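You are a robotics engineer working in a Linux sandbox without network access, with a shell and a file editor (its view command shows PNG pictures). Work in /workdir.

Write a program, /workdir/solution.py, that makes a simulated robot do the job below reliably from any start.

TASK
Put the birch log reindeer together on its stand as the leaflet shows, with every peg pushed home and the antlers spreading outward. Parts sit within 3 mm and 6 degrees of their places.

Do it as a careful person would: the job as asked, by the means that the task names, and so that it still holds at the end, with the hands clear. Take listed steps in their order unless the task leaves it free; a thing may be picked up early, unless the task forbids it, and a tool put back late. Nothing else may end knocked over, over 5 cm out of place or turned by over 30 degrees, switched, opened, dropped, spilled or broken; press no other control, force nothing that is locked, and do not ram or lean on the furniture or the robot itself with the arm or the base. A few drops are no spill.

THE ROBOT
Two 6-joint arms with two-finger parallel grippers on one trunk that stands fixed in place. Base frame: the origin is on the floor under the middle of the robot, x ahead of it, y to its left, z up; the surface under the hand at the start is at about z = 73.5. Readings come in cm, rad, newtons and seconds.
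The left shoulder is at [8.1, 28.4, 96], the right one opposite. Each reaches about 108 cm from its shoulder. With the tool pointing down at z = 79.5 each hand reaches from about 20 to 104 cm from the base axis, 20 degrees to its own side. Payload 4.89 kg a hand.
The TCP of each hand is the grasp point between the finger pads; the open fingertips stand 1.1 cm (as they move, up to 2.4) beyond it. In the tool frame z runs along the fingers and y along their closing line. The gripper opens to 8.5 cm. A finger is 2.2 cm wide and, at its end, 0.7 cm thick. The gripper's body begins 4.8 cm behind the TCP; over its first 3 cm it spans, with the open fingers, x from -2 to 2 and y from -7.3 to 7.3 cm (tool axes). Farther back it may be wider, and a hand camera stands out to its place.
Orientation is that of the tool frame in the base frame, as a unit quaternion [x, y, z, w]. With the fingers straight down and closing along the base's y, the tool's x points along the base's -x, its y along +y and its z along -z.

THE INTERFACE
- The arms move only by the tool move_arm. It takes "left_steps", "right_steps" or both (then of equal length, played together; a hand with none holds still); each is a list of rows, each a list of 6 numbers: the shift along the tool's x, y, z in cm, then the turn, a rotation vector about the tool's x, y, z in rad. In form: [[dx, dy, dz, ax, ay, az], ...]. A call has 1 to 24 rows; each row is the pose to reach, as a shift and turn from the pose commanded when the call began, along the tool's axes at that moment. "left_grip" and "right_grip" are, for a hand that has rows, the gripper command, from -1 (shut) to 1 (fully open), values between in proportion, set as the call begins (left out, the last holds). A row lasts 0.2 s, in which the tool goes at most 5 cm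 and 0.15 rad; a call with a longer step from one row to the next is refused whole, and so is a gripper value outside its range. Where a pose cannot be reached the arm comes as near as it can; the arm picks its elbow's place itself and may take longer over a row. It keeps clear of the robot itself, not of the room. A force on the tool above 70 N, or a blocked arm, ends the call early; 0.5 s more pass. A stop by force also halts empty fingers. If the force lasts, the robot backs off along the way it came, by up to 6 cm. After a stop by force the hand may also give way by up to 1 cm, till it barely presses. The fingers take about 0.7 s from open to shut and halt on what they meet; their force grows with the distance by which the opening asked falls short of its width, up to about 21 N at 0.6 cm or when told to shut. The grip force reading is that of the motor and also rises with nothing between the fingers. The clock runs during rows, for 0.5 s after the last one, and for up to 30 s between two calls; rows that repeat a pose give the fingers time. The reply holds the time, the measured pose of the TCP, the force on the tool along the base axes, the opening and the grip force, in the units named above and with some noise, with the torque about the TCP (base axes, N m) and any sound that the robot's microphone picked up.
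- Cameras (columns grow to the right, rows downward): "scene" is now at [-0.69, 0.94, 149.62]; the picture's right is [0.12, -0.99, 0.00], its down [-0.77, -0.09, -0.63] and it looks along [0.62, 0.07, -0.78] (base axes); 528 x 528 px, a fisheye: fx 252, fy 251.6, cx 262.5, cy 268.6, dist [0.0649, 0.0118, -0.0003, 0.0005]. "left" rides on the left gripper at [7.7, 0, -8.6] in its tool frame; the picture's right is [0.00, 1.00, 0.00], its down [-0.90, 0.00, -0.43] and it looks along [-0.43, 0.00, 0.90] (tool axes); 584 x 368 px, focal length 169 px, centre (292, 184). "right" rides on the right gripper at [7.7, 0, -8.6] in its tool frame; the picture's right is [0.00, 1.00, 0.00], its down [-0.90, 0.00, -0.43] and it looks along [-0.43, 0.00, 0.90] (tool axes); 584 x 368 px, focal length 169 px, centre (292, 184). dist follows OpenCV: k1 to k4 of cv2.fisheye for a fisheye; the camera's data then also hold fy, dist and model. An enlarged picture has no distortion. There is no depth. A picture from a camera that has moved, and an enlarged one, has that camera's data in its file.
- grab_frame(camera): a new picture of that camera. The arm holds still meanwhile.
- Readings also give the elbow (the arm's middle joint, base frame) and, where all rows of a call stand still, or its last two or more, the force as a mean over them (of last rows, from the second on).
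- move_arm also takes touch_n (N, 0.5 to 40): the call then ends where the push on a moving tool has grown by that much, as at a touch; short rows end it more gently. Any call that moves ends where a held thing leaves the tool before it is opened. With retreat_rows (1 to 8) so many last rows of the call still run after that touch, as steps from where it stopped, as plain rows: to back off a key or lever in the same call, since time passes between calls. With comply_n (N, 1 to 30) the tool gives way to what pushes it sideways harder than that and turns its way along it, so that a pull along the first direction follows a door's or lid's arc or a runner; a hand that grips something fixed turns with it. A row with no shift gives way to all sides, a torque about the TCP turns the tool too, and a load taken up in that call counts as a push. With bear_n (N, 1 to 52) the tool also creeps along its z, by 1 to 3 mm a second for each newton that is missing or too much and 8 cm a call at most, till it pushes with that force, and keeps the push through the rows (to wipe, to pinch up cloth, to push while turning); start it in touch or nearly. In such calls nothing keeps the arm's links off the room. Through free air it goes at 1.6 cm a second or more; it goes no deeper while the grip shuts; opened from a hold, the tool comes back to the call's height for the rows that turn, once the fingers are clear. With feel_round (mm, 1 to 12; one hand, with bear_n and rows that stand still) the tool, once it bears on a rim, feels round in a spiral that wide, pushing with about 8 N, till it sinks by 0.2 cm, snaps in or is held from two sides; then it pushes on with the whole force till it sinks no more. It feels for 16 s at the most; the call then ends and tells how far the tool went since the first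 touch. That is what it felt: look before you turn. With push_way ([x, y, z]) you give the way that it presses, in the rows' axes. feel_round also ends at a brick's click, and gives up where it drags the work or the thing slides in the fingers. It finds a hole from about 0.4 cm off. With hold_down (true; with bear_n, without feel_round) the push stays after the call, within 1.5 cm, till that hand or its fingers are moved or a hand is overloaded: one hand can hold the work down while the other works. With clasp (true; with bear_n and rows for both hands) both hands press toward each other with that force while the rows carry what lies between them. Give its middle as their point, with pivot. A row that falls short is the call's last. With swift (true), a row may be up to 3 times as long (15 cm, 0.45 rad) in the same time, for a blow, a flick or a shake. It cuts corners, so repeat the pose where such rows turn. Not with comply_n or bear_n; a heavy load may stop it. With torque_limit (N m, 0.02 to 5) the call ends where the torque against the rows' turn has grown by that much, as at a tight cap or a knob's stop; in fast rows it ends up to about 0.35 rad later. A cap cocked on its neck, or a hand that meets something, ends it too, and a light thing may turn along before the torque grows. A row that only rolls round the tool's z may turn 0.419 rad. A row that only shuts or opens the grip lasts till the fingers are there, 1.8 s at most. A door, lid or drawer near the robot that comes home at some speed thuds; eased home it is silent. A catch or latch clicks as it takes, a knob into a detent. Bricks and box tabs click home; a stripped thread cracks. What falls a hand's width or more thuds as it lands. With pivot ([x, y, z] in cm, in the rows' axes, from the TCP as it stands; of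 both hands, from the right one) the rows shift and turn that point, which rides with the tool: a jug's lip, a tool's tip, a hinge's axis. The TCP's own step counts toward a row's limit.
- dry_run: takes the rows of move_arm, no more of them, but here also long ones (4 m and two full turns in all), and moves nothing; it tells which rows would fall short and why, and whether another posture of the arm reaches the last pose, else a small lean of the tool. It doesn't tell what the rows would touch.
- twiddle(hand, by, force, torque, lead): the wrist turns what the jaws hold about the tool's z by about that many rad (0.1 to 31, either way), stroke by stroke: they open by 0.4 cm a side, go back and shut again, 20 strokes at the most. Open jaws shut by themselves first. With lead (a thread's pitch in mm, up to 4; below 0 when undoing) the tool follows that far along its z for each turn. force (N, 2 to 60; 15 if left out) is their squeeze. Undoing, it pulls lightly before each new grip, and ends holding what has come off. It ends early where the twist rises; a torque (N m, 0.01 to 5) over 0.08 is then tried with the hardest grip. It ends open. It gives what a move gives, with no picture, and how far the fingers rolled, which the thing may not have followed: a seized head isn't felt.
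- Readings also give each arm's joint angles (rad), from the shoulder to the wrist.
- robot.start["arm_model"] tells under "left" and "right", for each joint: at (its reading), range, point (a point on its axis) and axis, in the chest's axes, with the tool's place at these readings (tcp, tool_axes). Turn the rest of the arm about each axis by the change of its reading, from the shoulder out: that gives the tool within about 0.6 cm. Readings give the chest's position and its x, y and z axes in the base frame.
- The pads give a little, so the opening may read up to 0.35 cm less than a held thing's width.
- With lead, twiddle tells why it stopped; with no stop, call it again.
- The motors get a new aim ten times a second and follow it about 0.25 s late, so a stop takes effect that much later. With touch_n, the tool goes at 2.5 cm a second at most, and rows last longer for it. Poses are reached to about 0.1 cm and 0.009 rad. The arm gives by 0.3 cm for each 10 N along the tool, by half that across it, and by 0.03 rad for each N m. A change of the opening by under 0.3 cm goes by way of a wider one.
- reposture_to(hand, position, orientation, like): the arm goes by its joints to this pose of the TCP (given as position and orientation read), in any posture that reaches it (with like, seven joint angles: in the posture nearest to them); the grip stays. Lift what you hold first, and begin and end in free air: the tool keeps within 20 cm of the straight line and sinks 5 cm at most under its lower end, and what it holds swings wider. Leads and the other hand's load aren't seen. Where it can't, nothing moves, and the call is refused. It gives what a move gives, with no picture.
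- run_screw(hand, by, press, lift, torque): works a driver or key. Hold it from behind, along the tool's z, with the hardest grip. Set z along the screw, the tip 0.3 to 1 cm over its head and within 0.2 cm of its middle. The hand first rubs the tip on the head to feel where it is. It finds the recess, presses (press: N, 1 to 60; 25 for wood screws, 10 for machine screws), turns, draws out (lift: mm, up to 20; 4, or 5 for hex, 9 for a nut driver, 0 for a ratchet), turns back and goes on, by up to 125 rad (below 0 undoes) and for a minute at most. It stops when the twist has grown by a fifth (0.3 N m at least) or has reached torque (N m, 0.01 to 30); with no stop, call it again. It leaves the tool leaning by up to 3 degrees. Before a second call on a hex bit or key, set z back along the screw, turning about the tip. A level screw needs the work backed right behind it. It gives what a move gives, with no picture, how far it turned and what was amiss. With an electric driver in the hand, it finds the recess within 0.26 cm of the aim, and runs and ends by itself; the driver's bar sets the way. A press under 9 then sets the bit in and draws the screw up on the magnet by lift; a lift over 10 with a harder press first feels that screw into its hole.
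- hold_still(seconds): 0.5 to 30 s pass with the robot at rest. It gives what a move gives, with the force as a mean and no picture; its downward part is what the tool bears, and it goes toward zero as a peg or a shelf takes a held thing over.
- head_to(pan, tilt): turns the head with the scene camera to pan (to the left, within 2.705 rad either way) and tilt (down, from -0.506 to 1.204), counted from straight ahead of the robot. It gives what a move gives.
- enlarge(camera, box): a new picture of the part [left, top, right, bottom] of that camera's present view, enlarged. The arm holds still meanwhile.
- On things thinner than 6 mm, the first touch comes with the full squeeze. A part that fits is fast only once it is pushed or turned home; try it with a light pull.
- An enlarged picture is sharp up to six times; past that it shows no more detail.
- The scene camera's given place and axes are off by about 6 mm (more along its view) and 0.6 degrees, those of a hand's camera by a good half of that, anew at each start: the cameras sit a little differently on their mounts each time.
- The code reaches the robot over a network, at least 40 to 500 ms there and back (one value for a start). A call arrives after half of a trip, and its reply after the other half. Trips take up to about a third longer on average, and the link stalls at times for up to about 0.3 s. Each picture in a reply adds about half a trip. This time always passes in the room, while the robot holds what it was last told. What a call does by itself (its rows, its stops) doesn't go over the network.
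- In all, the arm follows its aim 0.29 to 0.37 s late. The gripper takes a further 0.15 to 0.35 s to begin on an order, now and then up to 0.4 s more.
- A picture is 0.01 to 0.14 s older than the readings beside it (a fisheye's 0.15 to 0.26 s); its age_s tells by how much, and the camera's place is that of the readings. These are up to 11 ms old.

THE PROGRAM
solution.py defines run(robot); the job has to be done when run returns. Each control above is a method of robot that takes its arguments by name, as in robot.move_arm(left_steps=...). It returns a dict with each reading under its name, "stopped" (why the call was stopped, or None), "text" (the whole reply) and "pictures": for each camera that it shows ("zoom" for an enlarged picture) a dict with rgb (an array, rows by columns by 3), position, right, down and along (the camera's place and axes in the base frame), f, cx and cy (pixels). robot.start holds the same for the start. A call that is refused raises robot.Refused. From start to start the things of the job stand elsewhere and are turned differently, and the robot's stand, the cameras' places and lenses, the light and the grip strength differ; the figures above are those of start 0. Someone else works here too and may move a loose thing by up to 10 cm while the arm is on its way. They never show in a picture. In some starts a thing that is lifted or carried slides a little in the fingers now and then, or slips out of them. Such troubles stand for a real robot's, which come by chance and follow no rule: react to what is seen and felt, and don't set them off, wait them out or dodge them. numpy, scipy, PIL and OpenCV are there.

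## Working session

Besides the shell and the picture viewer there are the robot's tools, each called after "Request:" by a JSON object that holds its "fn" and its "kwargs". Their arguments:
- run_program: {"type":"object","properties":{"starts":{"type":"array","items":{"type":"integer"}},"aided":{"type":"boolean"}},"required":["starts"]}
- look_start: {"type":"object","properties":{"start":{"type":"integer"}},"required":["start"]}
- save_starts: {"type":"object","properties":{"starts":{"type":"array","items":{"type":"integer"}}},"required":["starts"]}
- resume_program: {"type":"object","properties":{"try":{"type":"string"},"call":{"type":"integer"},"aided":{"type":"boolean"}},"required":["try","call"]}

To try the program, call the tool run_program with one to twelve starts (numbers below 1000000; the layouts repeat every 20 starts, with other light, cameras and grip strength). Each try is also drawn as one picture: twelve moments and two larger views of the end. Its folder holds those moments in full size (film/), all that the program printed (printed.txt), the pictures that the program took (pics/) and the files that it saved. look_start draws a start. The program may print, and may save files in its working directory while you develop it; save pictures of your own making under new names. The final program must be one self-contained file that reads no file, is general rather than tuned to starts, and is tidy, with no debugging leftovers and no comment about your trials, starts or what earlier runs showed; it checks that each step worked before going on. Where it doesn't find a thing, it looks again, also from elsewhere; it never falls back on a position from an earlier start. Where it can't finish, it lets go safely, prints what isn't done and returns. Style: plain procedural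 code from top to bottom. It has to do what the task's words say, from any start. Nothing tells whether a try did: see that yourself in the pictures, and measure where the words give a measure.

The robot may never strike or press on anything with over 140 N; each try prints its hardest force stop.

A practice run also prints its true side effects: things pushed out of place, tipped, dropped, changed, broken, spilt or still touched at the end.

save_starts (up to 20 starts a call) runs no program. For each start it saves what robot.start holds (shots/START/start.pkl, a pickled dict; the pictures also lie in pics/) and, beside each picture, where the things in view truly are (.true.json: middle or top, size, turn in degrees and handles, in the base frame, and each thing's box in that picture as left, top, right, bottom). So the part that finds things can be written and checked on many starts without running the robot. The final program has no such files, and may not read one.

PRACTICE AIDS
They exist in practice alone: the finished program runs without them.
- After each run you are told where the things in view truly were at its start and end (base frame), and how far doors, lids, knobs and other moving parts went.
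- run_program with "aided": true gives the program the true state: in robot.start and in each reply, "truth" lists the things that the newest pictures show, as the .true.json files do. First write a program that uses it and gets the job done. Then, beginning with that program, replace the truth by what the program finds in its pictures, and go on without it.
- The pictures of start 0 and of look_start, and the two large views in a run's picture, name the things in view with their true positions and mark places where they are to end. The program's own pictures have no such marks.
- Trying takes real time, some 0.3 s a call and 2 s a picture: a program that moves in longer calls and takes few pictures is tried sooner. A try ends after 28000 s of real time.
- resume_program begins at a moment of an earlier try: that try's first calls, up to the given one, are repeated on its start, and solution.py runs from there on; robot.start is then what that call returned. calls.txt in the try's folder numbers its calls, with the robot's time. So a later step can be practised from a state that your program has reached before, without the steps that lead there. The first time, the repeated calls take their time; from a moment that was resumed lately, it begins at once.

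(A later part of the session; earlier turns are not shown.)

Request:
{"fn": "run_program", "kwargs": {"starts": [43,44,45,46,47,48,49,50,51,52,53,54], "aided": true}}

```text
start 43: the program ran to its end; ended at 1028 s after 478 calls; force stops 0; side effects: none; picture: runs/031_start43/film.png
truly, at the start (base frame, cm): birch leg middle [54.6, -22.5, 79.0], turned -90.0 degrees; birch leg middle [54.6, -27.5, 79.0], turned -90.0 degrees; birch leg middle [54.6, -32.5, 79.0], turned -90.0 degrees; birch leg middle [54.6, -37.5, 79.0], turned -90.0 degrees; birch log body middle [31.9, 29.4, 77.4], turned 106.0 degrees; reindeer neck middle [60.5, -42.8, 76.6], turned -151.0 degrees; birch log head middle [29.7, 15.6, 76.0], turned 153.0 degrees; antler middle [38.4, -30.5, 78.3], turned 90.0 degrees; antler middle [42.7, -35.5, 78.3], turned -90.0 degrees; reindeer nose middle [40.5, 26.2, 76.7], turned 90.0 degrees; leaflet middle [72.9, -5.0, 87.7], turned -90.0 degrees; oval log stand middle [47.5, -5.0, 75.4], turned -90.0 degrees; reindeer project board middle [54.3, -5.0, 75.6], turned -90.0 degrees; big lime striped ribbon spool middle [84.8, -64.0, 76.8], turned -90.0 degrees
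truly, at the end (base frame, cm): birch leg middle [48.7, -1.0, 79.4], turned -90.0 degrees; birch leg middle [48.7, -9.0, 79.4], turned -89.0 degrees; birch leg middle [46.4, -1.0, 79.4], turned -90.0 degrees; birch leg middle [46.4, -9.0, 79.4], turned -91.0 degrees; birch log body middle [47.5, -5.3, 85.4], turned -90.0 degrees; reindeer neck middle [47.5, -0.7, 87.8], turned -92.0 degrees; birch log head middle [47.5, -0.2, 90.6], turned -91.0 degrees; antler middle [3.7, -17.7, 4.9], turned 25.0 degrees; antler middle [50.4, -1.8, 94.8], turned -91.0 degrees; reindeer nose middle [40.5, 26.2, 76.7], turned 117.0 degrees; leaflet middle [72.9, -5.0, 87.7], turned -90.0 degrees; oval log stand middle [47.5, -5.0, 75.4], turned -90.0 degrees; reindeer project board middle [54.3, -5.0, 75.6], turned -90.0 degrees
Setback: the neck has left the fingers.
Setback: the second antler has left the fingers.
Traceback (most recent call last):
  File "solution.py", line 1938, in run
    try: _run(robot)
         ~~~~^^^^^^^
  File "solution.py", line 1831, in run
    assemble(job)
    ~~~~~~~~^^^^^
  File "solution.py", line 1810, in assemble
    view = name and close_in_on(job, name)
                    ~~~~~~~~~~~^^^^^^^^^^^
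  File "solution.py", line 1857, in g
    try: r = f(*a, **k)
             ~^^^^^^^^^
  File "solution.py", line 1857, in g
    try: r = f(*a, **k)
             ~^^^^^^^^^
  File "solution.py", line 1333, in close_in_on
    for pose in whereabouts(job, name):
                ~~~~~~~~~~~^^^^^^^^^^^
  File "solution.py", line 1292, in whereabouts
    yield from seek_with(job, name, nearer_hand(last[:3, 3]), 2)
               ~~~~~~~~~^^^^^^^^^^^^^^^^^^^^^^^^^^^^^^^^^^^^^^^^
  File "solution.py", line 1857, in g
    try: r = f(*a, **k)
             ~^^^^^^^^^
  File "solution.py", line 1052, in seek_with
    sort, wide = job.kinds[name], picture(job, camera)
                                  ~~~~~~~^^^^^^^^^^^^^
  File "solution.py", line 1857, in g
    try: r = f(*a, **k)
             ~^^^^^^^^^
  File "solution.py", line 963, in picture
    shot = call(job, "grab_frame", camera=camera)["pictures"][camera]
           ~~~~^^^^^^^^^^^^^^^^^^^^^^^^^^^^^^^^^^
  File "solution.py", line 1861, in g
    if after: after(r, *a, **k)
              ~~~~~^^^^^^^^^^^^
  File "solution.py", line 1866, in _after_call
    if _tm.time() - _D["t0"] > _D.get("cap", 4300): raise RuntimeError("time cap")
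                                                    ^^^^^^^^^^^^^^^^^^^^^^^^^^^^^^
RuntimeError: time cap

start 44: the program ran to its end; ended at 1073 s after 649 calls; force stops 0; side effects: none; picture: runs/031_start44/film.png
truly, at the start (base frame, cm): birch leg middle [49.5, -12.5, 79.0], turned -90.0 degrees; birch leg middle [49.5, -17.5, 79.0], turned -90.0 degrees; birch leg middle [49.5, -22.5, 79.0], turned -90.0 degrees; birch leg middle [49.5, -27.5, 79.0], turned -90.0 degrees; birch log body middle [46.2, 40.4, 77.4], turned -91.0 degrees; reindeer neck middle [59.0, -29.6, 76.6], turned 179.0 degrees; birch log head middle [27.5, 17.9, 76.0], turned -164.0 degrees; antler middle [33.4, -20.5, 78.3], turned 90.0 degrees; antler middle [37.7, -25.5, 78.3], turned -90.0 degrees; reindeer nose middle [35.6, 36.2, 76.7], turned 90.0 degrees; leaflet middle [67.9, 5.0, 87.7], turned -90.0 degrees; oval log stand middle [42.6, 5.0, 75.4], turned -90.0 degrees; reindeer project board middle [49.3, 5.0, 75.6], turned -90.0 degrees; big lime striped ribbon spool middle [79.8, -54.0, 76.8], turned -90.0 degrees
truly, at the end (base frame, cm): birch leg middle [43.7, 9.0, 79.4], turned -88.0 degrees; birch leg middle [43.7, 1.0, 79.4], turned -91.0 degrees; birch leg middle [41.4, 9.0, 79.4], turned -89.0 degrees; birch leg middle [41.4, 1.0, 79.4], turned -74.0 degrees; birch log body middle [42.6, 4.7, 85.4], turned -90.0 degrees; reindeer neck middle [42.6, 9.3, 87.8], turned 90.0 degrees; birch log head middle [42.6, 9.8, 90.6], turned -91.0 degrees; antler middle [39.7, 8.3, 94.8], turned 89.0 degrees; antler middle [45.4, 8.2, 94.8], turned -91.0 degrees; reindeer nose middle [42.6, 13.0, 90.3], turned 115.0 degrees
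Setback: the body has left the fingers.
Setback: the neck has left the fingers.
Setback: the second antler has left the fingers.
The reindeer is complete.

start 45: the program ran to its end; ended at 890 s after 459 calls; force stops 0; side effects: none; picture: runs/031_start45/film.png
truly, at the start (base frame, cm): birch leg middle [54.5, -12.5, 79.0], turned -90.0 degrees; birch leg middle [54.5, -17.5, 79.0], turned -90.0 degrees; birch leg middle [54.5, -22.5, 79.0], turned -90.0 degrees; birch leg middle [54.5, -27.5, 79.0], turned -90.0 degrees; birch log body middle [52.0, 24.9, 77.4], turned -14.0 degrees; reindeer neck middle [43.9, -8.3, 76.6], turned 91.0 degrees; birch log head middle [35.8, -6.2, 76.0], turned 28.0 degrees; antler middle [38.4, -20.5, 78.3], turned 90.0 degrees; antler middle [42.7, -25.5, 78.3], turned -90.0 degrees; reindeer nose middle [40.6, 36.2, 76.7], turned 90.0 degrees; leaflet middle [72.9, 5.0, 87.7], turned -90.0 degrees; reindeer project board middle [54.3, 5.0, 75.6], turned -90.0 degrees; oval log stand middle [47.6, 5.0, 75.4], turned -90.0 degrees; big lime striped ribbon spool middle [84.8, -54.0, 76.8], turned -90.0 degrees
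truly, at the end (base frame, cm): birch leg middle [48.7, 9.0, 79.4], turned -78.0 degrees; birch leg middle [48.7, 1.0, 79.4], turned -91.0 degrees; birch leg middle [46.4, 9.0, 79.4], turned -89.0 degrees; birch leg middle [46.4, 1.0, 79.4], turned -89.0 degrees; birch log body middle [47.6, 4.6, 85.4], turned -90.0 degrees; reindeer neck middle [47.6, 9.2, 87.8], turned 90.0 degrees; birch log head middle [47.6, 9.7, 90.6], turned -90.0 degrees; antler middle [38.4, -20.5, 78.3], turned 90.0 degrees; antler middle [59.5, -7.6, 76.8], turned -85.0 degrees; reindeer nose middle [40.6, 36.2, 76.7], turned 100.0 degrees; leaflet middle [72.9, 5.0, 87.7], turned -90.0 degrees; big lime striped ribbon spool middle [84.8, -54.0, 76.8], turned -90.0 degrees; reindeer project board middle [54.3, 5.0, 75.6], turned -90.0 degrees; oval log stand middle [47.6, 5.0, 75.4], turned -90.0 degrees
Setback: the neck has left the fingers.
Setback: the first antler has left the fingers.
Setback: there is no way to take the first antler.
Traceback (most recent call last):
  File "solution.py", line 1938, in run
    try: _run(robot)
         ~~~~^^^^^^^
  File "solution.py", line 1831, in run
    assemble(job)
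    ~~~~~~~~^^^^^
  File "solution.py", line 1810, in assemble
    view = name and close_in_on(job, name)
                    ~~~~~~~~~~~^^^^^^^^^^^
  File "solution.py", line 1857, in g
    try: r = f(*a, **k)
             ~^^^^^^^^^
  File "solution.py", line 1857, in g
    try: r = f(*a, **k)
             ~^^^^^^^^^
  File "solution.py", line 1336, in close_in_on
    view = (name not in job.fallen or look_at(job, hand, name, 22.0)) and look_at(job, hand, name, 11.0)
                                                                          ~~~~~~~^^^^^^^^^^^^^^^^^^^^^^^
  File "solution.py", line 1306, in look_at
    if not look_down_on(job, hand, apply(job.poses[name], job.kinds[name].middle), distance, name):
           ~~~~~~~~~~~~^^^^^^^^^^^^^^^^^^^^^^^^^^^^^^^^^^^^^^^^^^^^^^^^^^^^^^^^^^^^^^^^^^^^^^^^^^^
  File "solution.py", line 1857, in g
    try: r = f(*a, **k)
             ~^^^^^^^^^
  File "solution.py", line 1089, in look_down_on
    return go_to_best(job, hand, offers, things(job))
  File "solution.py", line 1074, in go_to_best
    take_way(job, hand, poses)
    ~~~~~~~~^^^^^^^^^^^^^^^^^^
  File "solution.py", line 871, in take_way
    stopped = follow(job, hand, poses)
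  File "solution.py", line 842, in follow
    stopped = call(job, "move_arm", **{hand + "_steps": rows}, **options)["stopped"]
              ~~~~^^^^^^^^^^^^^^^^^^^^^^^^^^^^^^^^^^^^^^^^^^^^^^^^^^^^^^^
  File "solution.py", line 1861, in g
    if after: after(r, *a, **k)
              ~~~~~^^^^^^^^^^^^
  File "solution.py", line 1866, in _after_call
    if _tm.time() - _D["t0"] > _D.get("cap", 4300): raise RuntimeError("time cap")
                                                    ^^^^^^^^^^^^^^^^^^^^^^^^^^^^^^
RuntimeError: time cap

start 46: the program ran to its end; ended at 904 s after 575 calls; force stops 0; side effects: none; picture: runs/031_start46/film.png
truly, at the start (base frame, cm): birch leg middle [49.5, -12.5, 79.0], turned -90.0 degrees; birch leg middle [49.5, -17.5, 79.0], turned -90.0 degrees; birch leg middle [49.5, -22.5, 79.0], turned -90.0 degrees; birch leg middle [49.5, -27.5, 79.0], turned -90.0 degrees; birch log body middle [53.1, 34.6, 77.4], turned 121.0 degrees; reindeer neck middle [31.0, 17.9, 76.6], turned 127.0 degrees; birch log head middle [28.3, -3.9, 76.0], turned 166.0 degrees; antler middle [33.4, -20.5, 78.3], turned 90.0 degrees; antler middle [37.7, -25.5, 78.3], turned -90.0 degrees; leaflet middle [67.9, 5.0, 87.7], turned -90.0 degrees; big lime striped ribbon spool middle [79.8, -54.0, 76.8], turned -90.0 degrees; reindeer project board middle [49.3, 5.0, 75.6], turned -90.0 degrees; oval log stand middle [42.6, 5.0, 75.4], turned -90.0 degrees
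truly, at the end (base frame, cm): birch leg middle [43.7, 8.9, 79.4], turned -90.0 degrees; birch leg middle [43.7, 1.0, 79.4], turned -89.0 degrees; birch leg middle [41.4, 9.0, 79.4], turned -89.0 degrees; birch leg middle [41.4, 1.0, 79.4], turned -89.0 degrees; birch log body middle [42.5, 4.5, 85.4], turned -90.0 degrees; reindeer neck middle [42.5, 9.2, 87.8], turned -180.0 degrees; birch log head middle [42.5, 9.7, 90.6], turned -89.0 degrees; antler middle [39.7, 8.1, 94.8], turned 91.0 degrees; antler middle [45.3, 8.1, 94.8], turned -89.0 degrees; reindeer nose middle [42.4, 12.9, 90.3], turned 172.0 degrees
Setback: the neck has left the fingers.
Setback: the nose has left the fingers.
The reindeer is complete.

start 47: the program ran to its end; ended at 1137 s after 526 calls; force stops 0; side effects: none; picture: runs/031_start47/film.png
truly, at the start (base frame, cm): birch leg middle [49.5, -7.5, 79.0], turned -90.0 degrees; birch leg middle [49.5, -12.5, 79.0], turned -90.0 degrees; birch leg middle [49.5, -17.5, 79.0], turned -90.0 degrees; birch leg middle [49.5, -22.5, 79.0], turned -90.0 degrees; birch log body middle [54.1, 39.4, 77.4], turned 118.0 degrees; reindeer neck middle [51.0, -27.1, 76.6], turned -80.0 degrees; birch log head middle [38.3, 34.0, 76.0], turned 86.0 degrees; antler middle [33.4, -15.5, 78.3], turned 90.0 degrees; antler middle [37.7, -20.5, 78.3], turned -90.0 degrees; reindeer nose middle [35.6, 41.2, 76.7], turned 90.0 degrees; leaflet middle [67.9, 10.0, 87.7], turned -90.0 degrees; reindeer project board middle [49.3, 10.0, 75.6], turned -90.0 degrees; oval log stand middle [42.6, 10.0, 75.4], turned -90.0 degrees
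truly, at the end (base frame, cm): birch leg middle [43.7, 14.0, 79.4], turned 79.0 degrees; birch leg middle [43.7, 6.0, 79.4], turned -101.0 degrees; birch leg middle [41.4, 14.0, 79.4], turned -91.0 degrees; birch leg middle [41.4, 6.0, 79.4], turned 106.0 degrees; birch log body middle [30.1, 22.1, 77.4], turned -180.0 degrees; reindeer neck middle [51.0, -27.1, 76.6], turned -80.0 degrees; birch log head middle [38.3, 34.0, 76.0], turned 86.0 degrees; antler middle [33.4, -15.5, 78.3], turned 90.0 degrees; antler middle [37.7, -20.5, 78.3], turned -90.0 degrees; reindeer nose middle [35.5, 41.2, 76.7], turned 140.0 degrees; oval log stand middle [42.6, 10.0, 75.4], turned -90.0 degrees; reindeer project board middle [49.3, 10.0, 75.6], turned -90.0 degrees; leaflet middle [68.0, 10.0, 87.7], turned -90.0 degrees
Setback: the leg 1 has left the fingers.
Setback: the fingers did not get round the leg 1: stopped in row 8 (left hand): the force on the tool changed by as much as was asked; the commanded pose now lies on the row's line, as far along as the tool got.
Setback: the fingers did not get round the leg 1: stopped in row 8 (right hand): the force on the tool changed by as much as was asked; the commanded pose now lies on the row's line, as far along as the tool got.
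Setback: the leg 1 has left the fingers.
Setback: the leg 4 has left the fingers.
Setback: the body has left the fingers.
Traceback (most recent call last):
  File "solution.py", line 1938, in run
    try: _run(robot)
         ~~~~^^^^^^^
  File "solution.py", line 1831, in run
    assemble(job)
    ~~~~~~~~^^^^^
  File "solution.py", line 1810, in assemble
    view = name and close_in_on(job, name)
                    ~~~~~~~~~~~^^^^^^^^^^^
  File "solution.py", line 1857, in g
    try: r = f(*a, **k)
             ~^^^^^^^^^
  File "solution.py", line 1857, in g
    try: r = f(*a, **k)
             ~^^^^^^^^^
  File "solution.py", line 1343, in close_in_on
    refit(job, other, [picture(job, hand, around(job, other, job.poses[other], 2.0))], ON_LEVEL, 0.5, SURE)
                       ~~~~~~~^^^^^^^^^^^^^^^^^^^^^^^^^^^^^^^^^^^^^^^^^^^^^^^^^^^^^^
  File "solution.py", line 1857, in g
    try: r = f(*a, **k)
             ~^^^^^^^^^
  File "solution.py", line 958, in picture
    shot = call(job, "enlarge", camera=camera, box=pixel_box(job, camera, points))["pictures"]["zoom"]
           ~~~~^^^^^^^^^^^^^^^^^^^^^^^^^^^^^^^^^^^^^^^^^^^^^^^^^^^^^^^^^^^^^^^^^^^
  File "solution.py", line 1861, in g
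    if after: after(r, *a, **k)
              ~~~~~^^^^^^^^^^^^
  File "solution.py", line 1866, in _after_call
    if _tm.time() - _D["t0"] > _D.get("cap", 4300): raise RuntimeError("time cap")
                                                    ^^^^^^^^^^^^^^^^^^^^^^^^^^^^^^
RuntimeError: time cap

start 48: the program ran to its end; ended at 1093 s after 541 calls; force stops 0; side effects: deer antler0 is still touched; picture: runs/031_start48/film.png
truly, at the start (base frame, cm): birch leg middle [49.5, -12.5, 79.0], turned -90.0 degrees; birch leg middle [49.5, -17.5, 79.0], turned -90.0 degrees; birch leg middle [49.5, -22.5, 79.0], turned -90.0 degrees; birch leg middle [49.5, -27.5, 79.0], turned -90.0 degrees; birch log body middle [35.5, 25.0, 77.4], turned -65.0 degrees; reindeer neck middle [27.0, -13.2, 76.6], turned 124.0 degrees; birch log head middle [29.3, 7.2, 76.0], turned -15.0 degrees; antler middle [33.4, -20.5, 78.3], turned 90.0 degrees; antler middle [37.7, -25.5, 78.3], turned -90.0 degrees; leaflet middle [67.9, 5.0, 87.7], turned -90.0 degrees; big lime striped ribbon spool middle [79.8, -54.0, 76.8], turned -90.0 degrees; reindeer project board middle [49.3, 5.0, 75.6], turned -90.0 degrees; oval log stand middle [42.6, 5.0, 75.4], turned -90.0 degrees
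truly, at the end (base frame, cm): birch leg middle [43.8, 9.0, 79.4], turned -89.0 degrees; birch leg middle [43.8, 0.9, 79.4], turned -90.0 degrees; birch leg middle [41.4, 9.0, 79.4], turned -67.0 degrees; birch leg middle [41.4, 1.0, 79.4], turned -89.0 degrees; birch log body middle [42.6, 4.5, 85.4], turned -90.0 degrees; reindeer neck middle [42.7, 9.2, 87.8], turned 180.0 degrees; birch log head middle [42.6, 9.7, 90.6], turned -90.0 degrees; antler middle [45.5, 8.1, 94.8], turned -90.0 degrees; reindeer nose middle [35.6, 36.2, 76.7], turned 123.0 degrees; oval log stand middle [42.6, 5.0, 75.4], turned -90.0 degrees; leaflet middle [67.9, 5.0, 87.7], turned -90.0 degrees; reindeer project board middle [49.3, 5.0, 75.6], turned -90.0 degrees
Setback: the head has left the fingers.
Setback: the first antler has left the fingers.
Setback: the second antler has left the fingers.
Traceback (most recent call last):
  File "solution.py", line 1938, in run
    try: _run(robot)
         ~~~~^^^^^^^
  File "solution.py", line 1831, in run
    assemble(job)
    ~~~~~~~~^^^^^
  File "solution.py", line 1818, in assemble
    inspect(job)
    ~~~~~~~^^^^^
  File "solution.py", line 1857, in g
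    try: r = f(*a, **k)
             ~^^^^^^^^^
  File "solution.py", line 1758, in inspect
    if name in borne or is_home(job, name):
                        ~~~~~~~^^^^^^^^^^^
  File "solution.py", line 1749, in is_home
    watch(job, "left", seat, [(job.kinds[name].form, seat)], [])
    ~~~~~^^^^^^^^^^^^^^^^^^^^^^^^^^^^^^^^^^^^^^^^^^^^^^^^^^^^^^^
  File "solution.py", line 1857, in g
    try: r = f(*a, **k)
             ~^^^^^^^^^
  File "solution.py", line 1217, in watch
    if not go_to_best(job, hand, offers, standing):
           ~~~~~~~~~~^^^^^^^^^^^^^^^^^^^^^^^^^^^^^
  File "solution.py", line 1072, in go_to_best
    poses = find_way(job, hand, pose)
  File "solution.py", line 831, in find_way
    if near and onward is None or robot_agrees(job, hand, poses + ([] if onward is None else [onward])):
                                  ~~~~~~~~~~~~^^^^^^^^^^^^^^^^^^^^^^^^^^^^^^^^^^^^^^^^^^^^^^^^^^^^^^^^^
  File "solution.py", line 797, in robot_agrees
    return "fall short" not in call(job, "dry_run", **{hand + "_steps": np.array(rows[1:]).tolist()})["text"]
                               ~~~~^^^^^^^^^^^^^^^^^^^^^^^^^^^^^^^^^^^^^^^^^^^^^^^^^^^^^^^^^^^^^^^^^^
  File "solution.py", line 1861, in g
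    if after: after(r, *a, **k)
              ~~~~~^^^^^^^^^^^^
  File "solution.py", line 1866, in _after_call
    if _tm.time() - _D["t0"] > _D.get("cap", 4300): raise RuntimeError("time cap")
                                                    ^^^^^^^^^^^^^^^^^^^^^^^^^^^^^^
RuntimeError: time cap

start 49: the program ran to its end; ended at 889 s after 508 calls; force stops 0; side effects: deer antler0 on the floor; picture: runs/031_start49/film.png
truly, at the start (base frame, cm): birch leg middle [49.6, -17.5, 79.0], turned -90.0 degrees; birch leg middle [49.6, -22.5, 79.0], turned -90.0 degrees; birch leg middle [49.6, -27.5, 79.0], turned -90.0 degrees; birch leg middle [49.6, -32.5, 79.0], turned -90.0 degrees; birch log body middle [54.8, 30.6, 77.4], turned -33.0 degrees; reindeer neck middle [45.8, -21.2, 76.6], turned 88.0 degrees; birch log head middle [26.4, -2.5, 76.0], turned 67.0 degrees; antler middle [33.4, -25.5, 78.3], turned 90.0 degrees; antler middle [37.7, -30.5, 78.3], turned -90.0 degrees; leaflet middle [67.9, 0.0, 87.7], turned -90.0 degrees; big lime striped ribbon spool middle [79.8, -59.0, 76.8], turned -90.0 degrees; reindeer project board middle [49.3, 0.0, 75.6], turned -90.0 degrees; oval log stand middle [42.5, 0.0, 75.4], turned -90.0 degrees
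truly, at the end (base frame, cm): birch leg middle [43.7, 4.1, 79.4], turned -95.0 degrees; birch leg middle [43.7, -4.0, 79.4], turned -95.0 degrees; birch leg middle [41.4, 4.0, 79.4], turned -94.0 degrees; birch leg middle [41.4, -4.0, 79.4], turned -99.0 degrees; birch log body middle [42.6, -0.4, 85.4], turned -90.0 degrees; reindeer neck middle [42.5, 4.3, 87.8], turned 90.0 degrees; birch log head middle [42.5, 4.8, 90.6], turned -90.0 degrees; antler middle [45.4, 3.2, 94.8], turned -90.0 degrees; reindeer nose middle [35.5, 31.2, 76.7], turned 103.0 degrees; leaflet middle [67.9, 0.0, 87.7], turned -90.0 degrees; oval log stand middle [42.5, 0.0, 75.4], turned -90.0 degrees; reindeer project board middle [49.3, 0.0, 75.6], turned -90.0 degrees
Setback: the body has left the fingers.
Setback: the head has left the fingers.
Setback: the second antler has left the fingers.
Setback: there is no way to take the second antler.
Traceback (most recent call last):
  File "solution.py", line 1938, in run
    try: _run(robot)
         ~~~~^^^^^^^
  File "solution.py", line 1831, in run
    assemble(job)
    ~~~~~~~~^^^^^
  File "solution.py", line 1810, in assemble
    view = name and close_in_on(job, name)
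                    ~~~~~~~~~~~^^^^^^^^^^^
  File "solution.py", line 1857, in g
    try: r = f(*a, **k)
             ~^^^^^^^^^
  File "solution.py", line 1857, in g
    try: r = f(*a, **k)
             ~^^^^^^^^^
  File "solution.py", line 1336, in close_in_on
    view = (name not in job.fallen or look_at(job, hand, name, 22.0)) and look_at(job, hand, name, 11.0)
                                                                          ~~~~~~~^^^^^^^^^^^^^^^^^^^^^^^
  File "solution.py", line 1306, in look_at
    if not look_down_on(job, hand, apply(job.poses[name], job.kinds[name].middle), distance, name):
           ~~~~~~~~~~~~^^^^^^^^^^^^^^^^^^^^^^^^^^^^^^^^^^^^^^^^^^^^^^^^^^^^^^^^^^^^^^^^^^^^^^^^^^^
  File "solution.py", line 1857, in g
    try: r = f(*a, **k)
             ~^^^^^^^^^
  File "solution.py", line 1089, in look_down_on
    return go_to_best(job, hand, offers, things(job))
  File "solution.py", line 1072, in go_to_best
    poses = find_way(job, hand, pose)
  File "solution.py", line 831, in find_way
    if near and onward is None or robot_agrees(job, hand, poses + ([] if onward is None else [onward])):
                                  ~~~~~~~~~~~~^^^^^^^^^^^^^^^^^^^^^^^^^^^^^^^^^^^^^^^^^^^^^^^^^^^^^^^^^
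  File "solution.py", line 797, in robot_agrees
    return "fall short" not in call(job, "dry_run", **{hand + "_steps": np.array(rows[1:]).tolist()})["text"]
                               ~~~~^^^^^^^^^^^^^^^^^^^^^^^^^^^^^^^^^^^^^^^^^^^^^^^^^^^^^^^^^^^^^^^^^^
  File "solution.py", line 1861, in g
    if after: after(r, *a, **k)
              ~~~~~^^^^^^^^^^^^
  File "solution.py", line 1866, in _after_call
    if _tm.time() - _D["t0"] > _D.get("cap", 4300): raise RuntimeError("time cap")
                                                    ^^^^^^^^^^^^^^^^^^^^^^^^^^^^^^
RuntimeError: time cap

start 50: the program ran to its end; ended at 931 s after 520 calls; force stops 0; side effects: deer antler0 is still touched; picture: runs/031_start50/film.png
truly, at the start (base frame, cm): birch leg middle [49.5, -7.5, 79.0], turned -90.0 degrees; birch leg middle [49.5, -12.5, 79.0], turned -90.0 degrees; birch leg middle [49.5, -17.5, 79.0], turned -90.0 degrees; birch leg middle [49.5, -22.5, 79.0], turned -90.0 degrees; birch log body middle [48.4, 42.1, 77.4], turned 153.0 degrees; reindeer neck middle [39.8, -16.1, 76.6], turned 8.0 degrees; birch log head middle [32.2, 6.9, 76.0], turned 84.0 degrees; antler middle [33.4, -15.5, 78.3], turned 90.0 degrees; antler middle [37.7, -20.5, 78.3], turned -90.0 degrees; leaflet middle [67.9, 10.0, 87.7], turned -90.0 degrees; big lime striped ribbon spool middle [79.8, -49.0, 76.8], turned -90.0 degrees
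truly, at the end (base frame, cm): birch leg middle [43.7, 14.0, 79.4], turned -88.0 degrees; birch leg middle [43.6, 6.0, 79.4], turned -90.0 degrees; birch leg middle [41.4, 14.0, 79.4], turned -89.0 degrees; birch leg middle [41.3, 6.0, 79.4], turned -90.0 degrees; birch log body middle [42.5, 9.7, 85.4], turned -90.0 degrees; reindeer neck middle [42.5, 14.3, 87.8], turned 90.0 degrees; birch log head middle [42.4, 14.8, 90.6], turned -90.0 degrees; antler middle [17.7, -14.9, 73.2], turned 89.0 degrees; antler middle [45.3, 13.3, 94.8], turned -90.0 degrees; reindeer nose middle [35.5, 41.3, 76.7], turned 146.0 degrees; oval log stand middle [42.5, 10.0, 75.4], turned -90.0 degrees; reindeer project board middle [49.3, 10.0, 75.6], turned -90.0 degrees; leaflet middle [67.9, 10.0, 87.7], turned -90.0 degrees
Setback: the stand is not where it was.
Setback: the second antler has left the fingers.
Traceback (most recent call last):
  File "solution.py", line 1938, in run
    try: _run(robot)
         ~~~~^^^^^^^
  File "solution.py", line 1831, in run
    assemble(job)
    ~~~~~~~~^^^^^
  File "solution.py", line 1816, in assemble
    turn_over(job, name, view)
    ~~~~~~~~~^^^^^^^^^^^^^^^^^
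  File "solution.py", line 1857, in g
    try: r = f(*a, **k)
             ~^^^^^^^^^
  File "solution.py", line 1658, in turn_over
    plan = home is not None and not is_in(job, name, home) and approach(job, name, home @ sort.alike)
                                                               ~~~~~~~~^^^^^^^^^^^^^^^^^^^^^^^^^^^^^^
  File "solution.py", line 1857, in g
    try: r = f(*a, **k)
             ~^^^^^^^^^
  File "solution.py", line 1421, in approach
    set_opening(job, hand, plan.wide)
    ~~~~~~~~~~~^^^^^^^^^^^^^^^^^^^^^^
  File "solution.py", line 858, in set_opening
    call(job, "move_arm", **{hand + "_steps": [[0.0] * 6], hand + "_grip": grip})
    ~~~~^^^^^^^^^^^^^^^^^^^^^^^^^^^^^^^^^^^^^^^^^^^^^^^^^^^^^^^^^^^^^^^^^^^^^^^^^
  File "solution.py", line 1861, in g
    if after: after(r, *a, **k)
              ~~~~~^^^^^^^^^^^^
  File "solution.py", line 1866, in _after_call
    if _tm.time() - _D["t0"] > _D.get("cap", 4300): raise RuntimeError("time cap")
                                                    ^^^^^^^^^^^^^^^^^^^^^^^^^^^^^^
RuntimeError: time cap

start 51: the program ran to its end; ended at 911 s after 592 calls; force stops 0; side effects: none; picture: runs/031_start51/film.png
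truly, at the start (base frame, cm): birch leg middle [54.6, -22.5, 79.0], turned -90.0 degrees; birch leg middle [54.6, -27.5, 79.0], turned -90.0 degrees; birch leg middle [54.6, -32.5, 79.0], turned -90.0 degrees; birch leg middle [54.6, -37.5, 79.0], turned -90.0 degrees; birch log body middle [52.6, 9.8, 77.4], turned 163.0 degrees; reindeer neck middle [42.4, -43.2, 76.6], turned 98.0 degrees; birch log head middle [30.4, 23.9, 76.0], turned 88.0 degrees; antler middle [38.4, -30.5, 78.3], turned 90.0 degrees; antler middle [42.7, -35.5, 78.3], turned -90.0 degrees; reindeer nose middle [40.5, 26.2, 76.7], turned 90.0 degrees; leaflet middle [72.9, -5.0, 87.7], turned -90.0 degrees; oval log stand middle [47.5, -5.0, 75.4], turned -90.0 degrees; reindeer project board middle [54.3, -5.0, 75.6], turned -90.0 degrees
truly, at the end (base frame, cm): birch leg middle [48.7, -1.0, 79.4], turned -90.0 degrees; birch leg middle [48.7, -9.0, 79.4], turned -90.0 degrees; birch leg middle [46.4, -1.0, 79.4], turned -91.0 degrees; birch leg middle [46.4, -9.0, 79.4], turned -92.0 degrees; birch log body middle [47.5, -5.3, 85.4], turned -90.0 degrees; reindeer neck middle [47.6, -0.7, 87.8], turned 89.0 degrees; birch log head middle [47.6, -0.2, 90.6], turned -92.0 degrees; antler middle [44.7, -1.7, 94.8], turned 88.0 degrees; antler middle [50.4, -1.9, 94.8], turned -92.0 degrees; reindeer nose middle [47.7, 3.1, 90.3], turned -42.0 degrees
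Setback: the neck has left the fingers.
Setback: the nose has left the fingers.
The reindeer is complete.

start 52: the program ran to its end; ended at 1176 s after 540 calls; force stops 0; side effects: none; picture: runs/031_start52/film.png
truly, at the start (base frame, cm): birch leg middle [54.6, -22.5, 79.0], turned -90.0 degrees; birch leg middle [54.6, -27.5, 79.0], turned -90.0 degrees; birch leg middle [54.6, -32.5, 79.0], turned -90.0 degrees; birch leg middle [54.6, -37.5, 79.0], turned -90.0 degrees; birch log body middle [30.4, 25.2, 77.4], turned -104.0 degrees; reindeer neck middle [42.5, -23.6, 76.6], turned -80.0 degrees; birch log head middle [31.6, 11.9, 76.0], turned 110.0 degrees; antler middle [38.4, -30.5, 78.3], turned 90.0 degrees; antler middle [42.7, -35.5, 78.3], turned -90.0 degrees; reindeer nose middle [40.5, 26.2, 76.7], turned 90.0 degrees; leaflet middle [72.9, -5.0, 87.7], turned -90.0 degrees; reindeer project board middle [54.3, -5.0, 75.6], turned -90.0 degrees; oval log stand middle [47.5, -5.0, 75.4], turned -90.0 degrees
truly, at the end (base frame, cm): birch leg middle [48.7, -1.0, 79.4], turned -88.0 degrees; birch leg middle [48.7, -9.0, 79.4], turned -90.0 degrees; birch leg middle [46.4, -1.0, 79.4], turned -82.0 degrees; birch leg middle [46.4, -9.0, 79.4], turned -90.0 degrees; birch log body middle [47.6, -5.4, 85.4], turned -90.0 degrees; reindeer neck middle [47.6, -0.7, 87.8], turned 0.0 degrees; birch log head middle [47.6, -0.2, 90.6], turned -90.0 degrees; antler middle [38.4, -30.5, 78.3], turned 90.0 degrees; antler middle [57.7, -34.3, 77.5], turned -90.0 degrees; reindeer nose middle [40.5, 26.2, 76.7], turned 119.0 degrees; oval log stand middle [47.6, -5.0, 75.4], turned -90.0 degrees; reindeer project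 board middle [54.3, -5.0, 75.6], turned -90.0 degrees; leaflet middle [72.9, -5.0, 87.7], turned -90.0 degrees
Setback: the body has left the fingers.
Setback: the head has left the fingers.
Setback: the head has moved.
Setback: the first antler has left the fingers.
Traceback (most recent call last):
  File "solution.py", line 1938, in run
    try: _run(robot)
         ~~~~^^^^^^^
  File "solution.py", line 1831, in run
    assemble(job)
    ~~~~~~~~^^^^^
  File "solution.py", line 1816, in assemble
    turn_over(job, name, view)
    ~~~~~~~~~^^^^^^^^^^^^^^^^^
  File "solution.py", line 1857, in g
    try: r = f(*a, **k)
             ~^^^^^^^^^
  File "solution.py", line 1658, in turn_over
    plan = home is not None and not is_in(job, name, home) and approach(job, name, home @ sort.alike)
                                                               ~~~~~~~~^^^^^^^^^^^^^^^^^^^^^^^^^^^^^^
  File "solution.py", line 1857, in g
    try: r = f(*a, **k)
             ~^^^^^^^^^
  File "solution.py", line 1420, in approach
    park(job, OTHER[hand])
    ~~~~^^^^^^^^^^^^^^^^^^
  File "solution.py", line 1857, in g
    try: r = f(*a, **k)
             ~^^^^^^^^^
  File "solution.py", line 889, in park
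    travel(job, hand, place)
    ~~~~~~^^^^^^^^^^^^^^^^^^
  File "solution.py", line 878, in travel
    poses = find_way(job, hand, target)
  File "solution.py", line 831, in find_way
    if near and onward is None or robot_agrees(job, hand, poses + ([] if onward is None else [onward])):
                                  ~~~~~~~~~~~~^^^^^^^^^^^^^^^^^^^^^^^^^^^^^^^^^^^^^^^^^^^^^^^^^^^^^^^^^
  File "solution.py", line 797, in robot_agrees
    return "fall short" not in call(job, "dry_run", **{hand + "_steps": np.array(rows[1:]).tolist()})["text"]
                               ~~~~^^^^^^^^^^^^^^^^^^^^^^^^^^^^^^^^^^^^^^^^^^^^^^^^^^^^^^^^^^^^^^^^^^
  File "solution.py", line 1861, in g
    if after: after(r, *a, **k)
              ~~~~~^^^^^^^^^^^^
  File "solution.py", line 1866, in _after_call
    if _tm.time() - _D["t0"] > _D.get("cap", 4300): raise RuntimeError("time cap")
                                                    ^^^^^^^^^^^^^^^^^^^^^^^^^^^^^^
RuntimeError: time cap

start 53: the program ran to its end; ended at 1049 s after 556 calls; force stops 0; side effects: none; picture: runs/031_start53/film.png
truly, at the start (base frame, cm): birch leg middle [54.5, -12.5, 79.0], turned -90.0 degrees; birch leg middle [54.5, -17.5, 79.0], turned -90.0 degrees; birch leg middle [54.5, -22.5, 79.0], turned -90.0 degrees; birch leg middle [54.5, -27.5, 79.0], turned -90.0 degrees; birch log body middle [33.0, 11.6, 77.4], turned -36.0 degrees; reindeer neck middle [29.1, -13.5, 76.6], turned 32.0 degrees; birch log head middle [53.2, 22.4, 76.0], turned 29.0 degrees; antler middle [38.4, -20.5, 78.3], turned 90.0 degrees; antler middle [42.7, -25.5, 78.3], turned -90.0 degrees; reindeer nose middle [40.6, 36.2, 76.7], turned 90.0 degrees; leaflet middle [72.9, 5.0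, 87.7], turned -90.0 degrees; oval log stand middle [47.6, 5.0, 75.4], turned -90.0 degrees; reindeer project board middle [54.3, 5.0, 75.6], turned -90.0 degrees
truly, at the end (base frame, cm): birch leg middle [48.7, 8.8, 79.4], turned -90.0 degrees; birch leg middle [48.7, 0.8, 79.4], turned -90.0 degrees; birch leg middle [46.4, 8.8, 79.4], turned -106.0 degrees; birch leg middle [46.4, 0.8, 79.4], turned -89.0 degrees; birch log body middle [47.6, 4.5, 85.4], turned -89.0 degrees; reindeer neck middle [47.5, 9.1, 87.8], turned 91.0 degrees; birch log head middle [47.5, 9.6, 90.6], turned -89.0 degrees; antler middle [25.2, -5.7, 74.7], turned 172.0 degrees; antler middle [50.4, 7.9, 94.8], turned -90.0 degrees; reindeer nose middle [40.5, 36.2, 76.7], turned 153.0 degrees; leaflet middle [72.9, 5.0, 87.7], turned -90.0 degrees; oval log stand middle [47.6, 4.8, 75.4], turned -90.0 degrees; reindeer project board middle [54.3, 5.0, 75.6], turned -90.0 degrees
Setback: move_arm was refused: row 1 steps farther than a row can; nothing moved.
The head does not get to a free spot: the head has left the fingers.
Setback: the first antler has left the fingers.
Setback: the second antler has left the fingers.
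Traceback (most recent call last):
  File "solution.py", line 1938, in run
    try: _run(robot)
         ~~~~^^^^^^^
  File "solution.py", line 1831, in run
    assemble(job)
    ~~~~~~~~^^^^^
  File "solution.py", line 1810, in assemble
    view = name and close_in_on(job, name)
                    ~~~~~~~~~~~^^^^^^^^^^^
  File "solution.py", line 1857, in g
    try: r = f(*a, **k)
             ~^^^^^^^^^
  File "solution.py", line 1857, in g
    try: r = f(*a, **k)
             ~^^^^^^^^^
  File "solution.py", line 1336, in close_in_on
    view = (name not in job.fallen or look_at(job, hand, name, 22.0)) and look_at(job, hand, name, 11.0)
                                                                          ~~~~~~~^^^^^^^^^^^^^^^^^^^^^^^
  File "solution.py", line 1306, in look_at
    if not look_down_on(job, hand, apply(job.poses[name], job.kinds[name].middle), distance, name):
           ~~~~~~~~~~~~^^^^^^^^^^^^^^^^^^^^^^^^^^^^^^^^^^^^^^^^^^^^^^^^^^^^^^^^^^^^^^^^^^^^^^^^^^^
  File "solution.py", line 1857, in g
    try: r = f(*a, **k)
             ~^^^^^^^^^
  File "solution.py", line 1089, in look_down_on
    return go_to_best(job, hand, offers, things(job))
  File "solution.py", line 1072, in go_to_best
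    poses = find_way(job, hand, pose)
  File "solution.py", line 831, in find_way
    if near and onward is None or robot_agrees(job, hand, poses + ([] if onward is None else [onward])):
                                  ~~~~~~~~~~~~^^^^^^^^^^^^^^^^^^^^^^^^^^^^^^^^^^^^^^^^^^^^^^^^^^^^^^^^^
  File "solution.py", line 797, in robot_agrees
    return "fall short" not in call(job, "dry_run", **{hand + "_steps": np.array(rows[1:]).tolist()})["text"]
                               ~~~~^^^^^^^^^^^^^^^^^^^^^^^^^^^^^^^^^^^^^^^^^^^^^^^^^^^^^^^^^^^^^^^^^^
  File "solution.py", line 1861, in g
    if after: after(r, *a, **k)
              ~~~~~^^^^^^^^^^^^
  File "solution.py", line 1866, in _after_call
    if _tm.time() - _D["t0"] > _D.get("cap", 4300): raise RuntimeError("time cap")
                                                    ^^^^^^^^^^^^^^^^^^^^^^^^^^^^^^
RuntimeError: time cap

start 54: the program ran to its end; ended at 921 s after 418 calls; force stops 0; side effects: none; picture: runs/031_start54/film.png
truly, at the start (base frame, cm): birch leg middle [49.5, -17.5, 79.0], turned -90.0 degrees; birch leg middle [49.5, -22.5, 79.0], turned -90.0 degrees; birch leg middle [49.5, -27.5, 79.0], turned -90.0 degrees; birch leg middle [49.5, -32.5, 79.0], turned -90.0 degrees; birch log body middle [50.9, 33.1, 77.4], turned -31.0 degrees; reindeer neck middle [51.5, 6.6, 76.6], turned -90.0 degrees; birch log head middle [53.1, 13.3, 76.0], turned 168.0 degrees; antler middle [33.4, -25.5, 78.3], turned 90.0 degrees; antler middle [37.7, -30.5, 78.3], turned -90.0 degrees; leaflet middle [67.9, 0.0, 87.7], turned -90.0 degrees; reindeer project board middle [49.3, 0.0, 75.6], turned -90.0 degrees; oval log stand middle [42.5, 0.0, 75.4], turned -90.0 degrees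; big lime striped ribbon spool middle [79.8, -59.0, 76.8], turned -90.0 degrees
truly, at the end (base frame, cm): birch leg middle [43.7, -4.0, 79.4], turned -91.0 degrees; birch leg middle [41.4, -4.0, 79.4], turned -92.0 degrees; birch log body middle [42.5, -0.4, 85.4], turned -90.0 degrees; reindeer neck middle [42.5, 4.2, 87.8], turned -1.0 degrees; birch log head middle [51.6, 2.8, 76.6], turned -128.0 degrees; antler middle [33.4, -25.5, 78.3], turned 90.0 degrees; antler middle [37.7, -30.5, 78.3], turned -90.0 degrees; reindeer nose middle [35.6, 31.2, 76.7], turned 95.0 degrees; reindeer project board middle [49.3, 0.0, 75.6], turned -90.0 degrees; leaflet middle [67.9, 0.0, 87.7], turned -90.0 degrees; oval log stand middle [42.6, 0.0, 75.4], turned -90.0 degrees
Setback: the stand is not where it was.
Setback: the head has left the fingers.
Traceback (most recent call last):
  File "solution.py", line 1938, in run
    try: _run(robot)
         ~~~~^^^^^^^
  File "solution.py", line 1831, in run
    assemble(job)
    ~~~~~~~~^^^^^
  File "solution.py", line 1818, in assemble
    inspect(job)
    ~~~~~~~^^^^^
  File "solution.py", line 1857, in g
    try: r = f(*a, **k)
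             ~^^^^^^^^^
  File "solution.py", line 1758, in inspect
    if name in borne or is_home(job, name):
                        ~~~~~~~^^^^^^^^^^^
  File "solution.py", line 1749, in is_home
    watch(job, "left", seat, [(job.kinds[name].form, seat)], [])
    ~~~~~^^^^^^^^^^^^^^^^^^^^^^^^^^^^^^^^^^^^^^^^^^^^^^^^^^^^^^^
  File "solution.py", line 1857, in g
    try: r = f(*a, **k)
             ~^^^^^^^^^
  File "solution.py", line 1217, in watch
    if not go_to_best(job, hand, offers, standing):
           ~~~~~~~~~~^^^^^^^^^^^^^^^^^^^^^^^^^^^^^
  File "solution.py", line 1072, in go_to_best
    poses = find_way(job, hand, pose)
  File "solution.py", line 831, in find_way
    if near and onward is None or robot_agrees(job, hand, poses + ([] if onward is None else [onward])):
                                  ~~~~~~~~~~~~^^^^^^^^^^^^^^^^^^^^^^^^^^^^^^^^^^^^^^^^^^^^^^^^^^^^^^^^^
  File "solution.py", line 797, in robot_agrees
    return "fall short" not in call(job, "dry_run", **{hand + "_steps": np.array(rows[1:]).tolist()})["text"]
                               ~~~~^^^^^^^^^^^^^^^^^^^^^^^^^^^^^^^^^^^^^^^^^^^^^^^^^^^^^^^^^^^^^^^^^^
  File "solution.py", line 1861, in g
    if after: after(r, *a, **k)
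              ~~~~~^^^^^^^^^^^^
  File "solution.py", line 1866, in _after_call
    if _tm.time() - _D["t0"] > _D.get("cap", 4300): raise RuntimeError("time cap")
                                                    ^^^^^^^^^^^^^^^^^^^^^^^^^^^^^^
RuntimeError: time cap
```

```bash
cd /workdir; ./sm 031 | cut -c1-150 | awk '{k=$0; sub(/^[^!s]*/,"",k); if(k!=p) print; p=k}' | head -150
```

```text
031_start43 10 ok
 490.5 732 #289 !! carry_to the neck has left the fingers
 890.8 1709 #451 !! carry_to the second antler has left the fingers
 996.5 3645 #478 end
031_start44 19 ok
 342.9 548 #247 !! carry_to the body has left the fingers
 518.6 960 #352 !! carry_to the neck has left the fingers
 846.6 1840 #516 !! carry_to the second antler has left the fingers
1073.4 2507 #649 end
031_start45 8 ok
 439.0 719 #297 !! carry_to the neck has left the fingers
 667.1 1227 #419 !! carry_to the first antler has left the fingers
 839.1 3277 #447 !! drag_clear there is no way to take the first antler
 889.5 3604 #459 end
031_start46 16 ok
 415.9 674 #278 !! carry_to the neck has left the fingers
 722.4 1325 #461 !! carry_to the nose has left the fingers
 904.4 1839 #575 end
031_start47 7 ok
 165.3 270 #97 !! carry_to the leg 1 has left the fingers
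 241.0 393 #133 !! pick the fingers did not get round the leg 1: stopped in row 8 (left hand): the force on the tool changed by as much as was asked; 
 304.7 503 #160 !! pick the fingers did not get round the leg 1: stopped in row 8 (right hand): the force on the tool changed by as much as was asked;
 450.0 814 #213 !! carry_to the leg 1 has left the fingers
 730.6 1306 #373 !! carry_to the leg 4 has left the fingers
 946.9 1929 #481 !! push_home the body has left the fingers
 949.3 1938 #483 !! park the left hand did not get to its place: stopped in row 4 (left hand): the held thing left the tool; the commanded pose is now
1125.7 3604 #526 end
031_start48 10 ok
 511.3 834 #331 !! carry_to the head has left the fingers
 673.8 1187 #419 !! carry_to the first antler has left the fingers
1004.6 2567 #526 !! carry_to the second antler has left the fingers
1062.9 3787 #541 end
031_start49 9 ok
 353.8 581 #260 !! carry_to the body has left the fingers
 355.6 587 #262 !! park the left hand did not get to its place: stopped in row 4 (left hand): the held thing left the tool; the commanded pose is now 
 499.4 949 #341 !! carry_to the head has left the fingers
 764.0 1585 #484 !! carry_to the second antler has left the fingers
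 844.6 3191 #498 !! drag_clear there is no way to take the second antler
 858.5 3718 #508 end
031_start50 8 ok
 107.1 214 #80 !! STAND MISPLACED [-4.15 -3.4 0.]
 152.2 256 #102 !! push_home the stand is not where it was
 754.8 1276 #489 !! carry_to the second antler has left the fingers
 931.1 3751 #520 end
031_start51 16 ok
 407.0 661 #290 !! carry_to the neck has left the fingers
 727.8 1386 #485 !! carry_to the nose has left the fingers
 910.9 1972 #592 end
031_start52 12 ok
 434.5 641 #250 !! carry_to the body has left the fingers
 838.8 1654 #421 !! carry_to the head has left the fingers
 930.9 1992 #456 !! pick the head has moved
1075.0 2372 #524 !! carry_to the first antler has left the fingers
1144.3 3721 #540 end
031_start53 9 ok
 565.6 913 #359 !! call move_arm was refused: row 1 steps farther than a row can; nothing moved
 570.9 919 #361 !! carry_to the head has left the fingers
 727.0 1254 #445 !! pick the first antler has left the fingers
 891.6 1704 #527 !! carry_to the second antler has left the fingers
1018.3 3756 #555 end
031_start54 6 ok
 104.5 213 #80 !! STAND MISPLACED [-2.73 -3.33 0.]
 144.8 254 #102 !! push_home the stand is not where it was
 594.2 1024 #375 !! carry_to the head has left the fingers
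 890.6 3630 #418 end
```

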